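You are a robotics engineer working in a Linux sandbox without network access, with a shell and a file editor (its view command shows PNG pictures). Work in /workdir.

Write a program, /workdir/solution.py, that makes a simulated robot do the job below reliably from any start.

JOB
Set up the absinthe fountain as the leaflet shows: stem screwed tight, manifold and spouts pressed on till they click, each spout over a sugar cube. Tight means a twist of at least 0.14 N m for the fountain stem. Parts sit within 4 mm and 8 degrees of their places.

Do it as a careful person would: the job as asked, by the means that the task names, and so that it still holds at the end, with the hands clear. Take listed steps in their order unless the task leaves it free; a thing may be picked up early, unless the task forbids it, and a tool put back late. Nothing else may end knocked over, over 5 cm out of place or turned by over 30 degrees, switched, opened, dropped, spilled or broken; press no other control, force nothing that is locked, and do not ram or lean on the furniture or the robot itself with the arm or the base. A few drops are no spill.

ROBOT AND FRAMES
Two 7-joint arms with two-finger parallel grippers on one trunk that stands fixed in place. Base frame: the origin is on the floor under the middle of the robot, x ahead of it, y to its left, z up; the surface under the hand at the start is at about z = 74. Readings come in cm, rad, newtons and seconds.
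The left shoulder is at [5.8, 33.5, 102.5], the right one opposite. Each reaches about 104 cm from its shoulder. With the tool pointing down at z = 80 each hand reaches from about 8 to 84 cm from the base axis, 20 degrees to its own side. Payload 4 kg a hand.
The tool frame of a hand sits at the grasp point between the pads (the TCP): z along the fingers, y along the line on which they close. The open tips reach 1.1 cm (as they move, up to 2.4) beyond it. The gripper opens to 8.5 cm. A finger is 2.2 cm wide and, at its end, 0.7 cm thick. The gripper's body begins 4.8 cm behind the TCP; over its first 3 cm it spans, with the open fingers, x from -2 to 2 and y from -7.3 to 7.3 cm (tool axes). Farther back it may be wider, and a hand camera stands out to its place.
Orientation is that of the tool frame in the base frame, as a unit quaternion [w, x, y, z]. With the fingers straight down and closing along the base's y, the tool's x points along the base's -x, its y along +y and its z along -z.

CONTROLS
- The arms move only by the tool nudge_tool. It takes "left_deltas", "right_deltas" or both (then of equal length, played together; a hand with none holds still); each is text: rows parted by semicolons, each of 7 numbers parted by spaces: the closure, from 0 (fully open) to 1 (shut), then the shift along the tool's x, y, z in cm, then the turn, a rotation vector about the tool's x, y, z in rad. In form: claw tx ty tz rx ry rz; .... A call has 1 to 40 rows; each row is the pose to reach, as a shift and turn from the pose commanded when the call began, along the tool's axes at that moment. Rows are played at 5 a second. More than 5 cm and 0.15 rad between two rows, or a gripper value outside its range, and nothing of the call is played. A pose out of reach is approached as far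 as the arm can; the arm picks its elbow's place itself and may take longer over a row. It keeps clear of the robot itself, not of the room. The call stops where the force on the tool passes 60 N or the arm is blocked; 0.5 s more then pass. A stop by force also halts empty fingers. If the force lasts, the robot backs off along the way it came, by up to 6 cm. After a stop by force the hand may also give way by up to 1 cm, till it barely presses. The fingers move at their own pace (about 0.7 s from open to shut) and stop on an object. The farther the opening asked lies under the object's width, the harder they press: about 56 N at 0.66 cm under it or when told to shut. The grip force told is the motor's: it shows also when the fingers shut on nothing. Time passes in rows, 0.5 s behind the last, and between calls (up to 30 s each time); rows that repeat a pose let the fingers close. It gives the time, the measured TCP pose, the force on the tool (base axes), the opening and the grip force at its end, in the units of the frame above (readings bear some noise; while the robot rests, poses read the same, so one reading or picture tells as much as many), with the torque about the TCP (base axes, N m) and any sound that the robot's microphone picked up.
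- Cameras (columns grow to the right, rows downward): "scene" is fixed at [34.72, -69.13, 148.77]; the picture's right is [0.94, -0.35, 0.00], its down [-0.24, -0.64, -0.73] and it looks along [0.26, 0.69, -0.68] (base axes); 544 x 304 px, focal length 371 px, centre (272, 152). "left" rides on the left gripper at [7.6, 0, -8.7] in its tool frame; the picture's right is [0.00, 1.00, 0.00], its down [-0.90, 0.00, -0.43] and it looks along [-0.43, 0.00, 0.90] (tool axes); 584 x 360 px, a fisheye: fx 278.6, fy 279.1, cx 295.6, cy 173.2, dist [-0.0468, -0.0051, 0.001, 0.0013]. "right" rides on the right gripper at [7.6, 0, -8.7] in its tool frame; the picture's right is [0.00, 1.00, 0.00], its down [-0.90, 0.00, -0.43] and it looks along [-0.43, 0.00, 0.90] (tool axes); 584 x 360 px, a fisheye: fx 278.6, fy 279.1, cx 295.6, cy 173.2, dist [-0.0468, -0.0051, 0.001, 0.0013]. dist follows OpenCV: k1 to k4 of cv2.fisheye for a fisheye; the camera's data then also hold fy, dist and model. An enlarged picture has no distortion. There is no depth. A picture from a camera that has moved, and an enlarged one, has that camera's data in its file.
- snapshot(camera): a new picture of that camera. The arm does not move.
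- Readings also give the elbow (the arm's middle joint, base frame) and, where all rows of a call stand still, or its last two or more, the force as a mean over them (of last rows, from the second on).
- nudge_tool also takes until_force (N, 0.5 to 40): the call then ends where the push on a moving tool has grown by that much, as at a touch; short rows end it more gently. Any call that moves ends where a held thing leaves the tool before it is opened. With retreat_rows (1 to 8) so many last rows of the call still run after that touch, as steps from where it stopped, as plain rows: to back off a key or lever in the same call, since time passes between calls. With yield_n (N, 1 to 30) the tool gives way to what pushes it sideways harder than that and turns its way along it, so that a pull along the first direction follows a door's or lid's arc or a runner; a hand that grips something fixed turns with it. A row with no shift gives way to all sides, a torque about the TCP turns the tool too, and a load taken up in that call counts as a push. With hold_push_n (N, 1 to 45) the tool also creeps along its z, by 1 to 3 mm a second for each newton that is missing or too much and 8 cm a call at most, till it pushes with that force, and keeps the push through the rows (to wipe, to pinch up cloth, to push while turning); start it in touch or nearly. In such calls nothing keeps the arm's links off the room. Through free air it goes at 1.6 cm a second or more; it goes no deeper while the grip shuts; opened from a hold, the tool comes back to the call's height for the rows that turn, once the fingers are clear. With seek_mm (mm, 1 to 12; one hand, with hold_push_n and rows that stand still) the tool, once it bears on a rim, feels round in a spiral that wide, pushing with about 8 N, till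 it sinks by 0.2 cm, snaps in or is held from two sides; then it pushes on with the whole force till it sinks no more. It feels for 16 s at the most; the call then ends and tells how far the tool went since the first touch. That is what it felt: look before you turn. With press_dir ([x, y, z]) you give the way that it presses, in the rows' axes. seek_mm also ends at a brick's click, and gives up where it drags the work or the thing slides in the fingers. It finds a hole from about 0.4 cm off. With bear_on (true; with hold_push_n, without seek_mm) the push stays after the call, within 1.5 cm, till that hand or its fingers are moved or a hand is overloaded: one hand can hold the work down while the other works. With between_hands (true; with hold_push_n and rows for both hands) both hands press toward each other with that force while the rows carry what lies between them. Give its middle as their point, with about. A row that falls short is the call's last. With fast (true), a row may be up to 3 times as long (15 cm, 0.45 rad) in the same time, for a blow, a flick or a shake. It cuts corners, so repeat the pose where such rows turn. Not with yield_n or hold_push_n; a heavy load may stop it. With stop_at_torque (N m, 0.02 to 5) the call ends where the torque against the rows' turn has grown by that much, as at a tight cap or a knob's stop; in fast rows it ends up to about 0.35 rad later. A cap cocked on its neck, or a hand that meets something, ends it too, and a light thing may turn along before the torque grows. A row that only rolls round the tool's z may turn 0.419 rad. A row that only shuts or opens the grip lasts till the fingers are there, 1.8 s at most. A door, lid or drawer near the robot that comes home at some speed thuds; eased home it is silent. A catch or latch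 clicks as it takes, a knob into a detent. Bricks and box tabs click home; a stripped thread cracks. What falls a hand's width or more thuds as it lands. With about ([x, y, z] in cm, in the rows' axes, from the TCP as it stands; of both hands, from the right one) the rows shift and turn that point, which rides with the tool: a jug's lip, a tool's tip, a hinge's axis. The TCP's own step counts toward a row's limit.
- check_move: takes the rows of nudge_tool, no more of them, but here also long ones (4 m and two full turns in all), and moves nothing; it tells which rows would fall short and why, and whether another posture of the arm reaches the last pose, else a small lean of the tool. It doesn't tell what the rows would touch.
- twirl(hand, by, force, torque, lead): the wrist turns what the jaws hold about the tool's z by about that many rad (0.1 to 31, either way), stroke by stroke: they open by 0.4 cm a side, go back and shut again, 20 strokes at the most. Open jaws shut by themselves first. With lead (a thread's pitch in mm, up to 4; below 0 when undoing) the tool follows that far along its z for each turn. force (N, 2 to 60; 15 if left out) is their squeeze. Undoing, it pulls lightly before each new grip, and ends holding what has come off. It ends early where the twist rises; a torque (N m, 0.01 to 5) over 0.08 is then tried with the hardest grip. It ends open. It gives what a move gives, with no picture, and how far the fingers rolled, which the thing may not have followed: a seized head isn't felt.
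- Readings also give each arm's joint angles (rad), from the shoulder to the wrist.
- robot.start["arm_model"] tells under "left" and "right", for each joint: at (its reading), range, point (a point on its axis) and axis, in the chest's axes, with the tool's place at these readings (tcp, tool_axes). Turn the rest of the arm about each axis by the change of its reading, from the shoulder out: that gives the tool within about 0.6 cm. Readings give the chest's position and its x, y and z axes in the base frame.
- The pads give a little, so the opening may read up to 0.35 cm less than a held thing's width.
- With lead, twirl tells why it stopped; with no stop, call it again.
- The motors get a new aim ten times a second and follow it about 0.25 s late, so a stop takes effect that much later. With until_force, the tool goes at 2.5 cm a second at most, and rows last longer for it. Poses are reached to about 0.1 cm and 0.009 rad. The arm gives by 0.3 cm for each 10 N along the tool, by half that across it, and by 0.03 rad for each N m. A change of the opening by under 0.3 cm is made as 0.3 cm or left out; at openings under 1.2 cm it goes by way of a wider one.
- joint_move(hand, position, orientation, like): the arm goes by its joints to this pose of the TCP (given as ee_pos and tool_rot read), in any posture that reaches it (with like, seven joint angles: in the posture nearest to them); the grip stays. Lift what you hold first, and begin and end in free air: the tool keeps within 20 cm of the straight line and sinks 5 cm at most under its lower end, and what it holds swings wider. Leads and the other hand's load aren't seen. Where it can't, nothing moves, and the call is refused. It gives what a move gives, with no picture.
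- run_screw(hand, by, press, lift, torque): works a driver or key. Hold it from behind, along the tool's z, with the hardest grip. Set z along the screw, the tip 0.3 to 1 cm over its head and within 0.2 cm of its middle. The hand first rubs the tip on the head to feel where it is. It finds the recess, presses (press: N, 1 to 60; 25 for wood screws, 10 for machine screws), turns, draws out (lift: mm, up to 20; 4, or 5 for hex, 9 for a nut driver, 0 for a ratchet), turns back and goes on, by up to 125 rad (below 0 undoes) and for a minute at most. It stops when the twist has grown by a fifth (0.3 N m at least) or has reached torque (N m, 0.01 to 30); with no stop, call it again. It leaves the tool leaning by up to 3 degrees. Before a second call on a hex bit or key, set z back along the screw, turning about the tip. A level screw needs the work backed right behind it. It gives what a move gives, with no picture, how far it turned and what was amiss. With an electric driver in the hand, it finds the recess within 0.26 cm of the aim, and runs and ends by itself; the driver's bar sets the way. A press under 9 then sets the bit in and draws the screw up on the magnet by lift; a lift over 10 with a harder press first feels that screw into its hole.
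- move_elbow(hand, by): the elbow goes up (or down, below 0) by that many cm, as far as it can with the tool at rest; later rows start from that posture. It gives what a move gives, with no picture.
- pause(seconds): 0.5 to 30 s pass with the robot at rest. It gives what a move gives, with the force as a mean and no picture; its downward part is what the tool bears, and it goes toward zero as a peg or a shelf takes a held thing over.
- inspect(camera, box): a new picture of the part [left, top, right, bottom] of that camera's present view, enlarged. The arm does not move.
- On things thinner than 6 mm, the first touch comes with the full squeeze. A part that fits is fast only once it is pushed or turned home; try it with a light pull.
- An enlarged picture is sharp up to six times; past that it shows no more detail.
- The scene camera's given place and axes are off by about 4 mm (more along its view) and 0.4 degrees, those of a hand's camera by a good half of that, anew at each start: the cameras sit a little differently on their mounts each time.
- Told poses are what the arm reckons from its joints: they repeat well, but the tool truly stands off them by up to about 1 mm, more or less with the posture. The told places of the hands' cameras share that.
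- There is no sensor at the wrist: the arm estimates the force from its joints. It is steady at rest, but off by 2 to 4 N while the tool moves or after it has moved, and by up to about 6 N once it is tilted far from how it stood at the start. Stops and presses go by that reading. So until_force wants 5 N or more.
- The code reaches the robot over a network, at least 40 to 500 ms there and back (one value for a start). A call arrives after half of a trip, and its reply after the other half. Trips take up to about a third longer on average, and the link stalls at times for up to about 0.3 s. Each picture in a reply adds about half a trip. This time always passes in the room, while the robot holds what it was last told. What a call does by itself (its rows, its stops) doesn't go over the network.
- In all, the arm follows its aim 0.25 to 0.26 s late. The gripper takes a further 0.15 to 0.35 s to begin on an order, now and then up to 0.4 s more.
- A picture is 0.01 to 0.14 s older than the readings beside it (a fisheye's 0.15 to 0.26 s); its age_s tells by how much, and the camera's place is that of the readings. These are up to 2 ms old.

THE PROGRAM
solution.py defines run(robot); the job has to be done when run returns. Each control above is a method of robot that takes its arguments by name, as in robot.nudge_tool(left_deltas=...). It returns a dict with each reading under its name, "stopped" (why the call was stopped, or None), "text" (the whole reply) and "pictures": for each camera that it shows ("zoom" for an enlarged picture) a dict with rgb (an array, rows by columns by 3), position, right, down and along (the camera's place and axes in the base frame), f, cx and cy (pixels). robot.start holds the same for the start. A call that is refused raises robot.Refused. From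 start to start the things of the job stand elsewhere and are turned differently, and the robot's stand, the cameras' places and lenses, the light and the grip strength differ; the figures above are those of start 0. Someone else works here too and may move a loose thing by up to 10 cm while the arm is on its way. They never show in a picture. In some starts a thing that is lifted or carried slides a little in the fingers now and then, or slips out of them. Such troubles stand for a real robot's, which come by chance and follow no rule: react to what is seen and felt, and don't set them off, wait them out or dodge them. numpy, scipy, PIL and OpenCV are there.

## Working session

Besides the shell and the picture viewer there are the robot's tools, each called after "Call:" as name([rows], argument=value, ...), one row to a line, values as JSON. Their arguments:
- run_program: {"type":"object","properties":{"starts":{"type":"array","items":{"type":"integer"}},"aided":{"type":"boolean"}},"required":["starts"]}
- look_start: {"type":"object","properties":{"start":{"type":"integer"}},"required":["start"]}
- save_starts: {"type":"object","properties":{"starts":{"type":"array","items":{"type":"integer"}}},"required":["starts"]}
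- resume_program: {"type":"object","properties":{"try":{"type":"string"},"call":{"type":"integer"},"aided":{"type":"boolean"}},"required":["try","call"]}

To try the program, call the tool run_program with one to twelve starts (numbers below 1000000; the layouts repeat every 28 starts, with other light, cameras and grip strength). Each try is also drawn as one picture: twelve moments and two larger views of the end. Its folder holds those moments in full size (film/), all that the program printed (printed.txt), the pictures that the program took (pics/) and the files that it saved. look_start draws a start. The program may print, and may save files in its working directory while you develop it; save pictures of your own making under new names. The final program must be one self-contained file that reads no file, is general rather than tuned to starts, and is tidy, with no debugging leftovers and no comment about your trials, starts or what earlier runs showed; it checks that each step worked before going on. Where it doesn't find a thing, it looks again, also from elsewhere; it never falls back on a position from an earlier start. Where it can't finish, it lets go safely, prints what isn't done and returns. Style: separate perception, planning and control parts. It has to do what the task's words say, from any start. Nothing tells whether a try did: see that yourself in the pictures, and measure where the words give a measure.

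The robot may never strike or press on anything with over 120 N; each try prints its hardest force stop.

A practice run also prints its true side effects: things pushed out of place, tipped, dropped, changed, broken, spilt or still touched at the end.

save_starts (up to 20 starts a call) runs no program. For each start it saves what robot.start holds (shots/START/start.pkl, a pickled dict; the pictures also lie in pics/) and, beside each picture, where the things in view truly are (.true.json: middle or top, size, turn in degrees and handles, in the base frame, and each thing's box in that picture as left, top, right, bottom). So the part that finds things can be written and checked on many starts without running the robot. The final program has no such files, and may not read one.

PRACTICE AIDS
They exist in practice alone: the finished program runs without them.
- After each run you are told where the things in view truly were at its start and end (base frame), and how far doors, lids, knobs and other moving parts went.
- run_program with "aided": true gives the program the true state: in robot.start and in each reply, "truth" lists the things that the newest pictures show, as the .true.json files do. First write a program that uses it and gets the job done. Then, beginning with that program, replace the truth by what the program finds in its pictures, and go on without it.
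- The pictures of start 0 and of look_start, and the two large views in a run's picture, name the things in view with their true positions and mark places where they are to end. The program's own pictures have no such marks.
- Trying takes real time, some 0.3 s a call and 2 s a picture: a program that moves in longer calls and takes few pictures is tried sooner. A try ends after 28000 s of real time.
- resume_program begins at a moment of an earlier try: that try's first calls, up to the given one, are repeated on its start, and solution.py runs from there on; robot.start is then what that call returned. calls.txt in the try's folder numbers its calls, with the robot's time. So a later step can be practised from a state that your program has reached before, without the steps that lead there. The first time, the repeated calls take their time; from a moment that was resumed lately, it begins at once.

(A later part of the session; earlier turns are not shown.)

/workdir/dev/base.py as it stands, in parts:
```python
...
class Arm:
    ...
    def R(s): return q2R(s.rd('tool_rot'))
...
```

View /workdir/tmp/m.png

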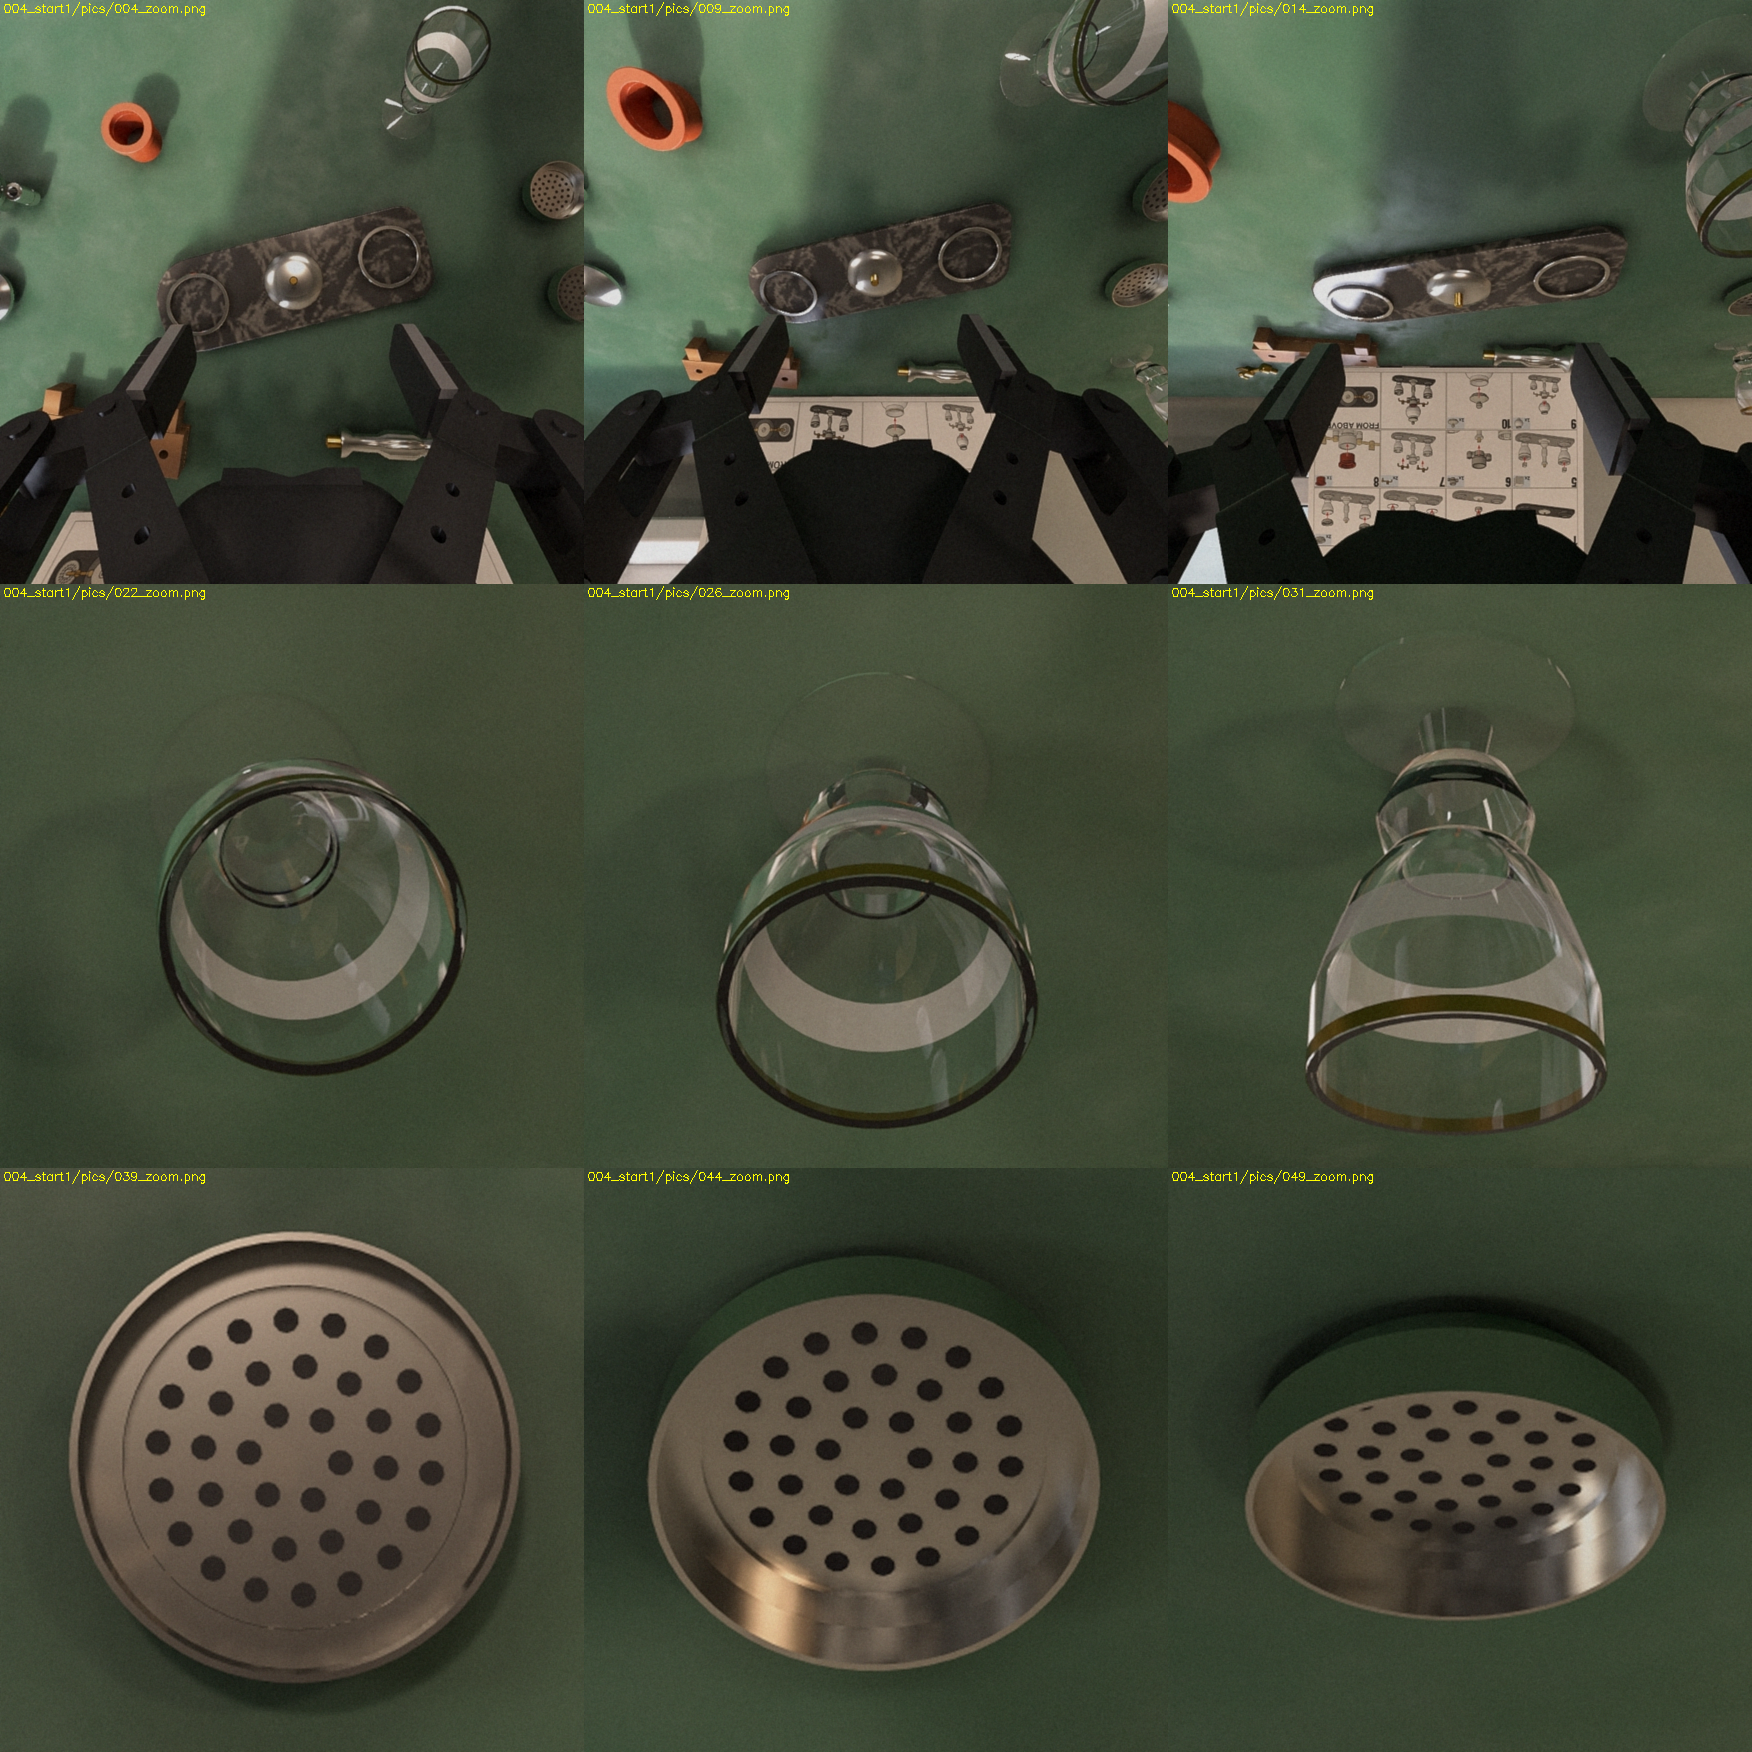

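View /workdir/tmp/m2.png

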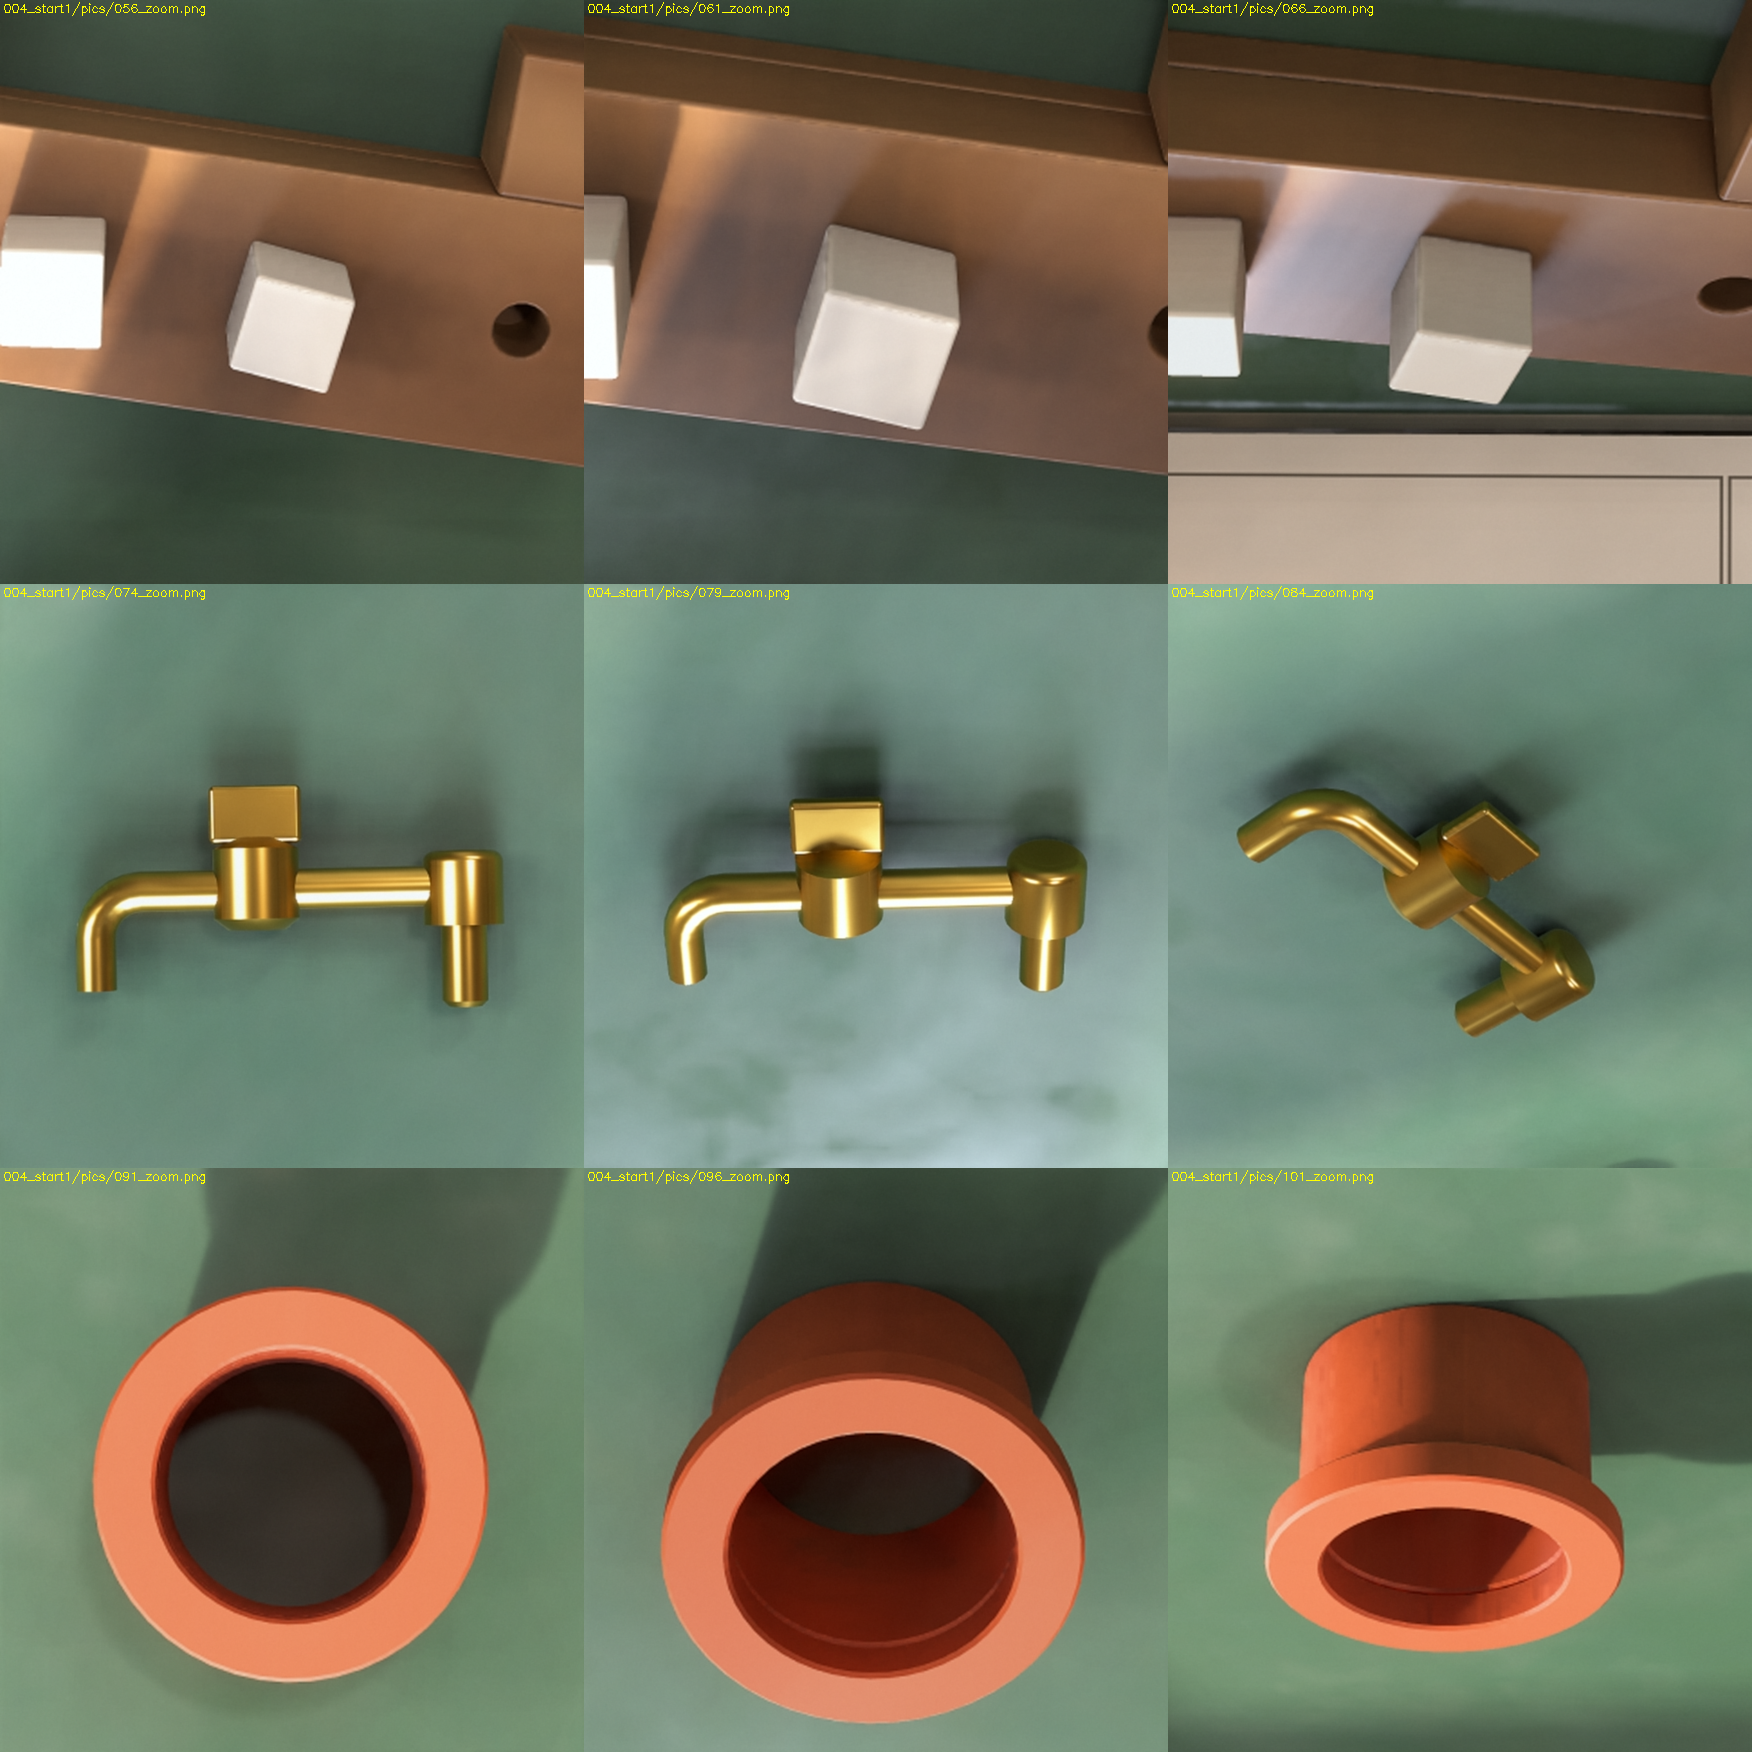

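View /workdir/tmp/m3.png

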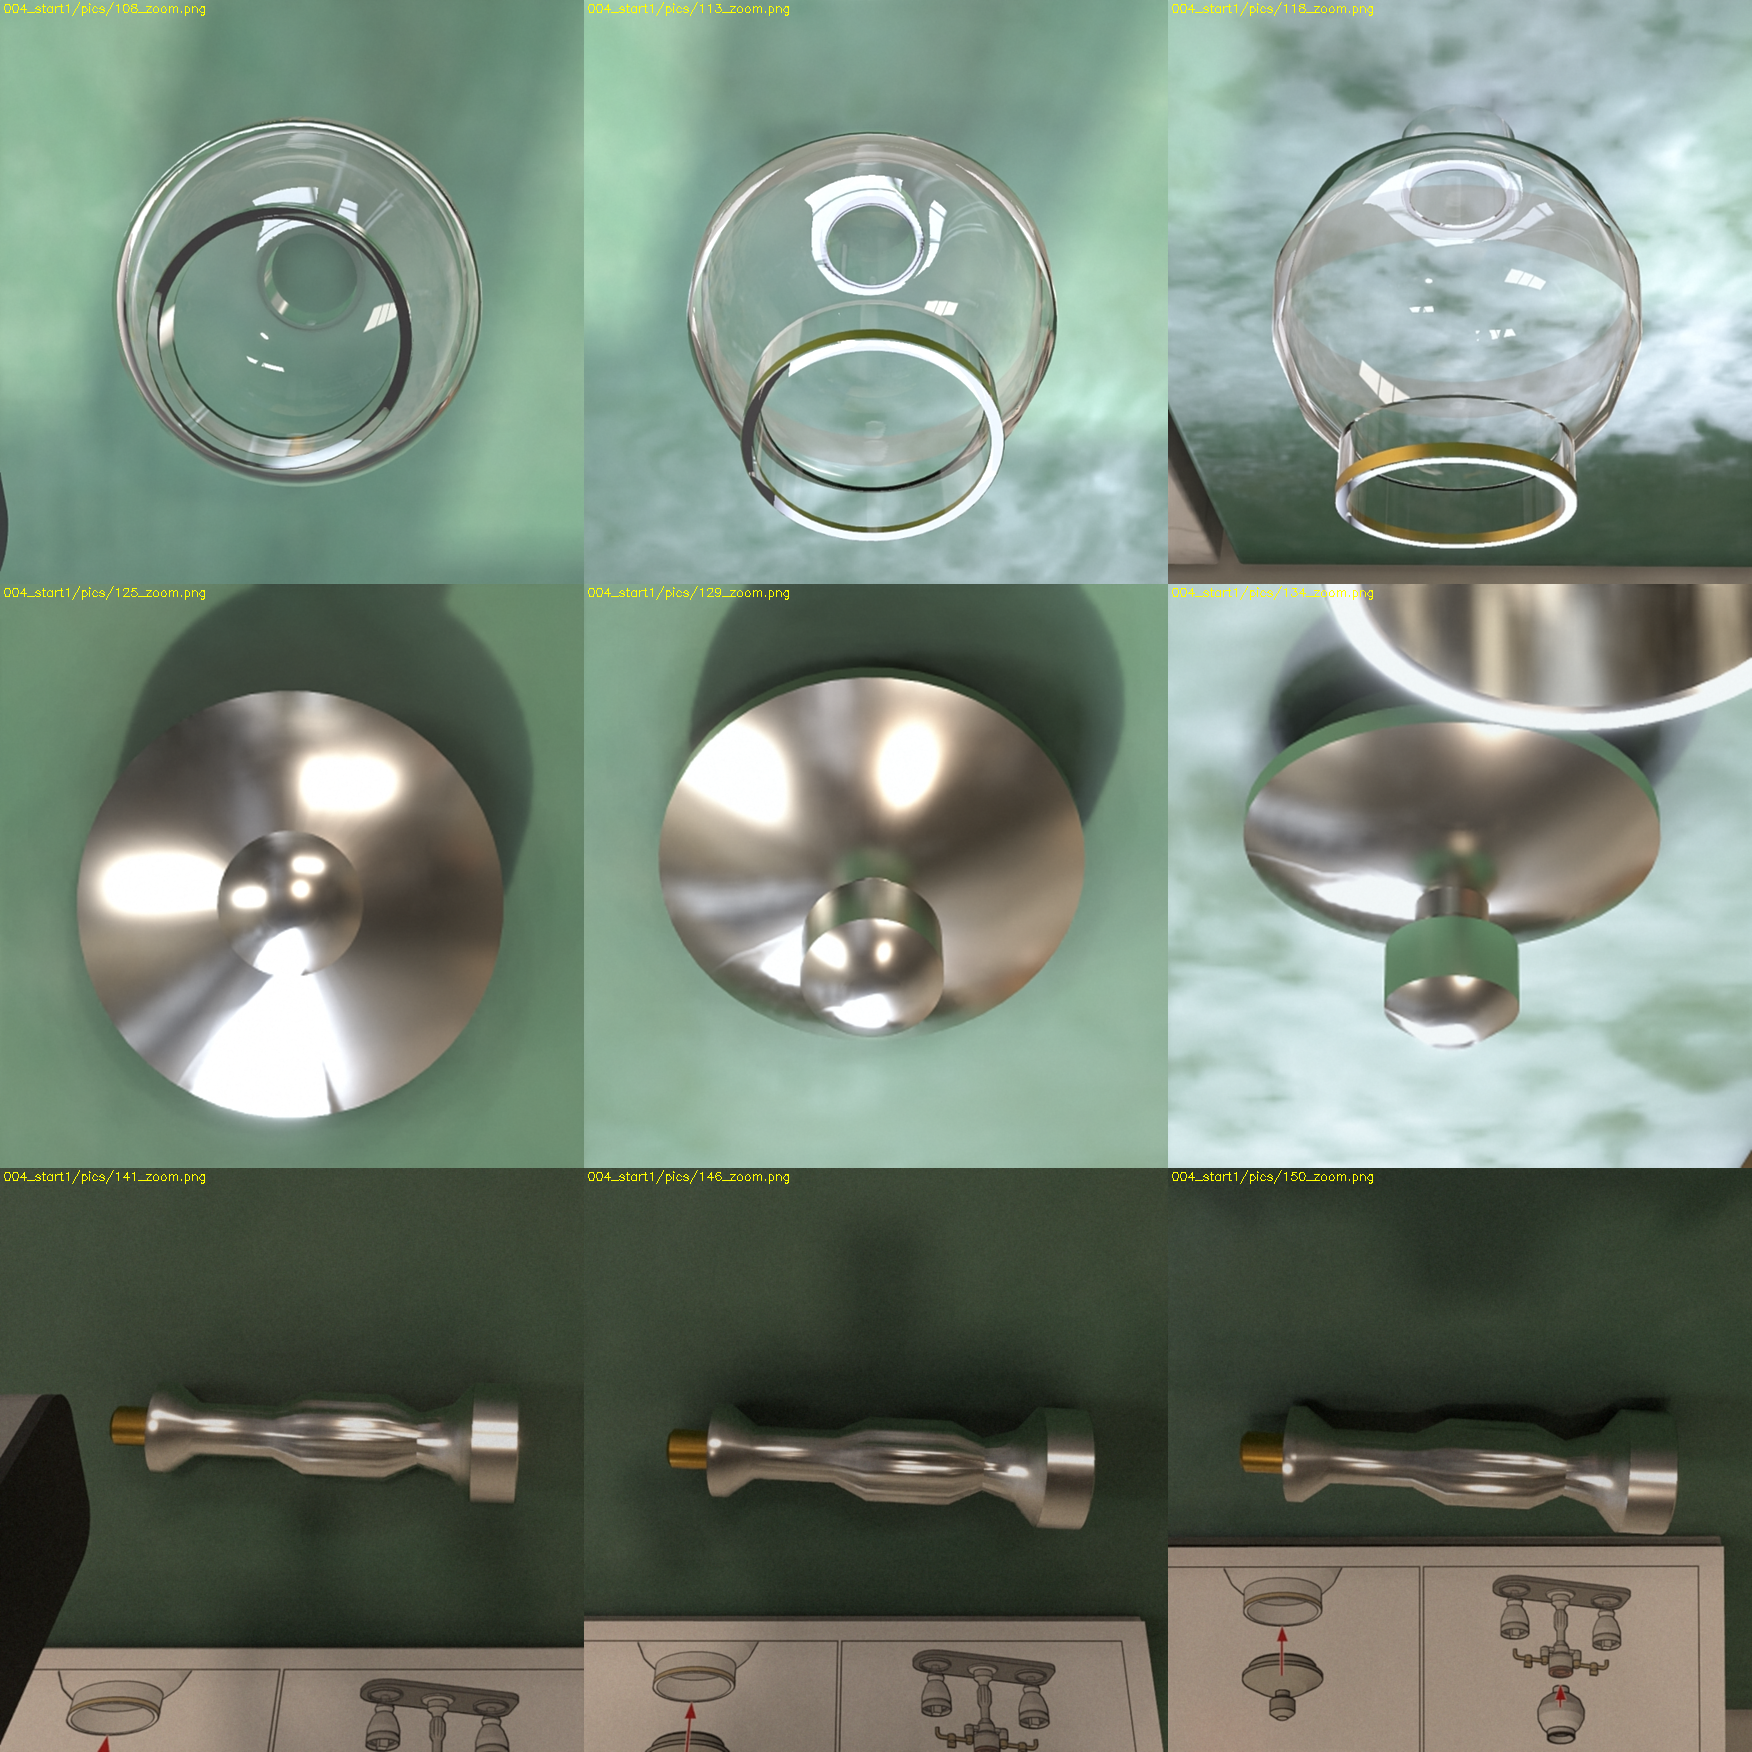

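View /workdir/tmp/m4.png

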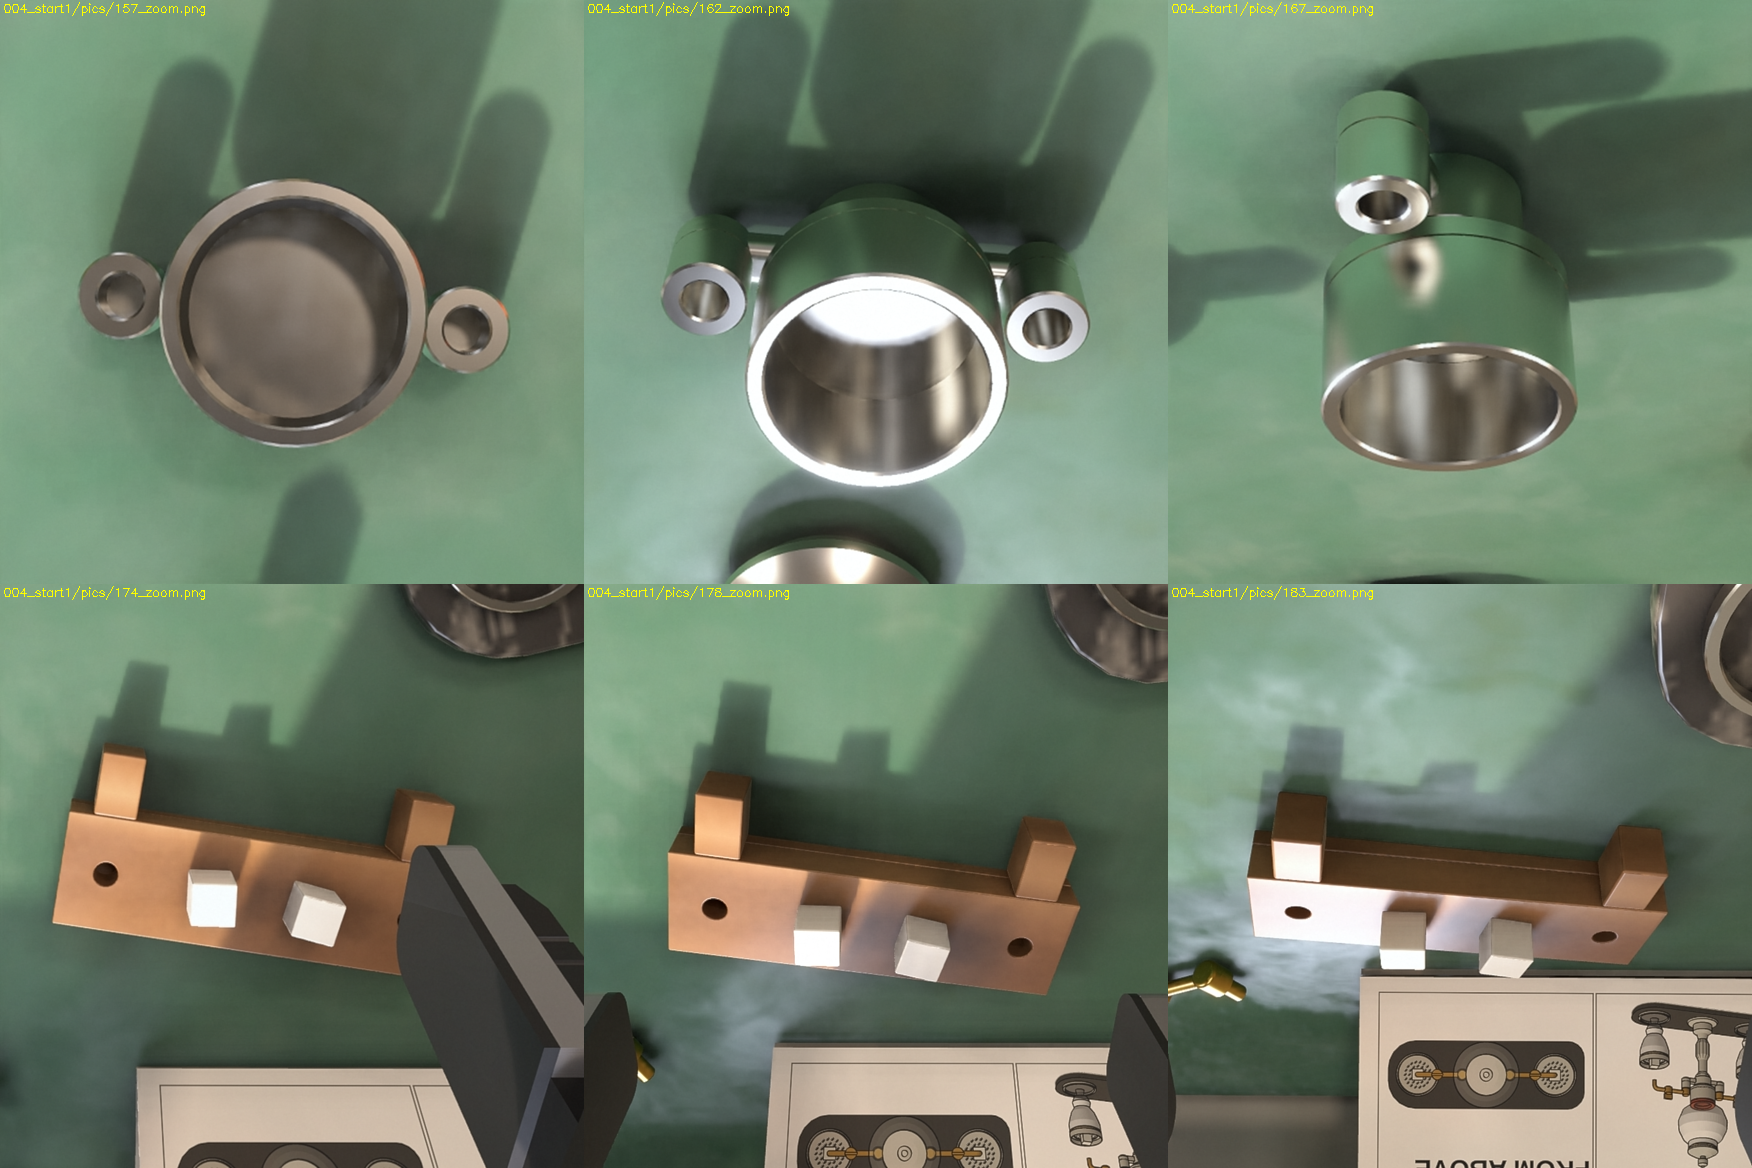

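```bash
cd /workdir; python3 - <<'E'
import json,pickle,numpy as np
from collections import defaultdict
A=defaultdict(list)
for s in range(14):
    T={}
    for c in ['scene','left','right']:
        for t in json.load(open(f'shots/{s}/pics/000_{c}.true.json'))['things']:
            T[(t['name'],tuple(t['centre']))]=t
    d=pickle.load(open(f'shots/{s}/start.pkl','rb'))
    p=d['pictures']['left']
    from scipy.spatial.transform import Rotation as Rot
    q=d['left_tool_rot'];R=Rot.from_quat([q[1],q[2],q[3],q[0]]).as_matrix()
    print(s,len(T),d['chest position'],d['left_ee_pos'],d['right_ee_pos'],p['f'],p['cx'],p['cy'],p['rgb'].shape,np.round(R.T@(p['position']-d['left_ee_pos']),2),np.round(R.T@p['along'],3),d['arm_model']['left']['point'][1])
    for t in T.values(): A[t['name']].append((s,*t['centre'],t['yaw'],t['tilt'],*t['size']))
for k,v in A.items():
    v=np.array(v);print(k,len(v),'min',v.min(0)[1:],'max',v.max(0)[1:])
for k in ('fountain base','fountain leaflet','spout block','fountain stem'):
    print(k,[tuple(a[:5]) for a in A[k]])
E
```

```text
0 15 [0.01, 0.0, 102.48] [47.15, 27.03, 107.84] [52.0, -15.69, 100.25] 278.6 295.6 173.2 (360, 584, 3) [ 7.55  0.06 -8.71] [-0.432 -0.     0.902] [5.77, 33.48, 0.0]
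1 15 [0.01, -0.02, 102.47] [49.4, 22.72, 103.69] [43.21, -15.71, 108.76] 278.6 295.6 173.2 (360, 584, 3) [ 7.64 -0.01 -8.72] [-0.43  -0.     0.903] [5.81, 33.5, 0.0]
2 15 [-0.01, 0.01, 102.48] [42.46, 17.67, 106.28] [43.69, -14.23, 105.27] 278.6 295.6 173.2 (360, 584, 3) [ 7.63  0.01 -8.7 ] [-0.432  0.001  0.902] [6.01, 33.54, 0.0]
3 15 [0.0, -0.0, 102.48] [42.69, 17.1, 106.13] [47.99, -25.53, 106.76] 278.6 295.6 173.2 (360, 584, 3) [ 7.52 -0.01 -8.7 ] [-0.432 -0.     0.902] [5.96, 33.54, 0.0]
4 15 [-0.02, -0.01, 102.47] [52.42, 14.15, 99.85] [50.09, -37.65, 98.56] 278.6 295.6 173.2 (360, 584, 3) [ 7.51  0.02 -8.72] [-0.429 -0.002  0.903] [6.0, 33.54, 0.0]
5 15 [-0.01, 0.01, 102.48] [50.77, 19.28, 102.32] [48.42, -24.85, 99.51] 278.6 295.6 173.2 (360, 584, 3) [ 7.61 -0.02 -8.7 ] [-0.43   0.     0.903] [5.94, 33.53, 0.0]
6 16 [-0.0, 0.0, 102.49] [50.8, 19.34, 98.93] [51.52, -17.16, 103.97] 278.6 295.6 173.2 (360, 584, 3) [ 7.62 -0.04 -8.7 ] [-0.432 -0.002  0.902] [5.87, 33.52, 0.0]
7 16 [-0.01, 0.01, 102.5] [53.74, 28.68, 101.82] [52.98, -12.02, 100.51] 278.6 295.6 173.2 (360, 584, 3) [ 7.54 -0.05 -8.68] [-0.431  0.     0.902] [5.72, 33.46, 0.0]
8 15 [-0.0, 0.01, 102.48] [49.47, 22.49, 106.65] [46.19, -28.53, 102.95] 278.6 295.6 173.2 (360, 584, 3) [ 7.59 -0.06 -8.71] [-0.43  -0.     0.903] [5.85, 33.52, 0.0]
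9 16 [-0.01, 0.0, 102.49] [52.14, 15.34, 102.61] [46.98, -27.35, 102.45] 278.6 295.6 173.2 (360, 584, 3) [ 7.54  0.05 -8.7 ] [-0.43  -0.     0.903] [5.97, 33.54, 0.0]
10 15 [0.01, -0.01, 102.49] [50.87, 19.18, 102.42] [49.28, -23.0, 101.77] 278.6 295.6 173.2 (360, 584, 3) [ 7.61 -0.02 -8.72] [-0.431 -0.001  0.902] [5.91, 33.53, 0.0]
11 16 [-0.01, 0.01, 102.48] [51.72, 16.76, 98.04] [48.36, -24.79, 105.74] 278.6 295.6 173.2 (360, 584, 3) [ 7.53  0.03 -8.7 ] [-0.431  0.002  0.902] [5.91, 33.53, 0.0]
12 16 [-0.0, 0.01, 102.46] [48.87, 23.78, 99.47] [48.64, -24.34, 99.18] 278.6 295.6 173.2 (360, 584, 3) [ 7.51 -0.   -8.72] [-0.43  -0.001  0.903] [5.93, 33.53, 0.0]
13 16 [0.01, 0.01, 102.48] [51.76, 16.65, 101.6] [48.23, -25.04, 106.52] 278.6 295.6 173.2 (360, 584, 3) [ 7.59  0.   -8.73] [-0.43   0.002  0.903] [5.96, 33.54, 0.0]
fountain base 14 min [  43.6    2.    75.5 -179.     0.    28.     9.6    3. ] max [ 70.7  24.6  75.5 168.    0.   28.    9.6   3. ]
absinthe glass 28 min [  37.     1.6   78.4 -168.     0.     5.6    5.6    8.8] max [ 85.9  63.2  78.4 165.    0.    5.6   5.6   8.8]
sugar grille 28 min [  38.1   -2.2   74.8 -173.     0.     5.7    5.7    1.7] max [ 78.3  62.7  74.8 179.    0.    5.7   5.7   1.7]
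sugar cube 28 min [  65.9  -22.9   76.8 -106.     0.     1.6    1.6    1.6] max [ 78.4  -2.4  76.8 -45.    0.    1.6   1.6   1.6]
drip spout 28 min [  34.   -37.2   74.7 -156.    90.     7.6    1.5    3.9] max [ 79.6  28.8  74.7 161.   90.    7.6   1.5   3.9]
rubber seal 14 min [  38.4  -41.1   75.5 -153.     0.     4.8    4.8    3. ] max [ 63.9  -8.8  75.5 130.    0.    4.8   4.8   3. ]
water globe 14 min [  35.5  -45.1   79.5 -180.     0.     9.4    9.4   11. ] max [ 81.9  -7.3  79.5 165.    0.    9.4   9.4  11. ]
fountain lid 14 min [  39.5  -34.1   76.  -178.     0.     5.8    5.8    4.1] max [73.4 10.7 76.  67.   0.   5.8  5.8  4.1]
fountain stem 14 min [  47.3   -1.3   75.6 -166.    92.     3.6    3.6   12.4] max [ 80.7  46.6  75.6 170.   92.    3.6   3.6  12.4]
manifold 14 min [  35.9  -26.2   76.5 -133.     0.     8.5    4.8    5. ] max [ 76.5  20.7  76.5 146.    0.    8.5   4.8   5. ]
spout block 14 min [ 64.8 -21.   75.  -99.    0.   15.    6.8   2. ] max [ 77.2  -4.4  75.  -52.    0.   15.    6.8   2. ]
fountain leaflet 6 min [ 86.3   4.6  87.3 -90.    0.   42.   19.3  26.5] max [ 92.9  15.   87.3 -85.    0.   42.   19.3  26.5]
fountain base [(0, 51.2, 11.3, 75.5, -88.0), (1, 54.4, 7.0, 75.5, -76.0), (2, 46.9, 18.4, 75.5, 5.0), (3, 43.7, 10.5, 75.5, -1.0), (4, 46.7, 2.0, 75.5, -40.0), (5, 70.7, 15.0, 75.5, 82.0), (6, 48.9, 14.3, 75.5, 2.0), (7, 57.5, 20.8, 75.5, -179.0), (8, 43.6, 13.1, 75.5, 15.0), (9, 59.9, 5.6, 75.5, -84.0), (10, 54.4, 24.6, 75.5, -8.0), (11, 60.0, 5.0, 75.5, -90.0), (12, 54.8, 2.6, 75.5, -90.0), (13, 61.0, 10.2, 75.5, 168.0)]
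fountain leaflet [(6, 92.9, 15.0, 87.3, -90.0), (7, 89.1, 8.1, 87.3, -89.0), (9, 90.2, 4.6, 87.3, -85.0), (11, 92.9, 5.0, 87.3, -90.0), (12, 86.3, 6.5, 87.3, -90.0), (13, 87.9, 15.0, 87.3, -90.0)]
spout block [(0, 68.3, -8.2, 75.0, -52.0), (1, 69.3, -11.4, 75.0, -99.0), (2, 71.8, -7.5, 75.0, -90.0), (3, 64.8, -10.5, 75.0, -89.0), (4, 77.2, -21.0, 75.0, -91.0), (5, 69.8, -15.6, 75.0, -75.0), (6, 73.2, -4.4, 75.0, -84.0), (7, 71.6, -11.9, 75.0, -89.0), (8, 67.8, -17.4, 75.0, -73.0), (9, 72.8, -12.2, 75.0, -95.0), (10, 68.6, -14.8, 75.0, -92.0), (11, 68.8, -20.0, 75.0, -69.0), (12, 70.0, -13.7, 75.0, -82.0), (13, 65.9, -8.0, 75.0, -92.0)]
fountain stem [(0, 80.7, 46.6, 75.6, 170.0), (1, 70.6, 16.4, 75.6, -92.0), (2, 70.4, 9.4, 75.6, 107.0), (3, 57.7, 36.5, 75.6, 66.0), (4, 73.6, 9.1, 75.6, 2.0), (5, 47.3, 34.0, 75.6, -133.0), (6, 57.1, 2.4, 75.6, -166.0), (7, 64.8, 35.1, 75.6, 74.0), (8, 58.8, -1.3, 75.6, -151.0), (9, 71.1, 29.9, 75.6, -2.0), (10, 71.9, 6.8, 75.6, -160.0), (11, 71.8, 35.4, 75.6, -18.0), (12, 60.6, 43.1, 75.6, -117.0), (13, 61.9, 24.0, 75.6, -11.0)]
```

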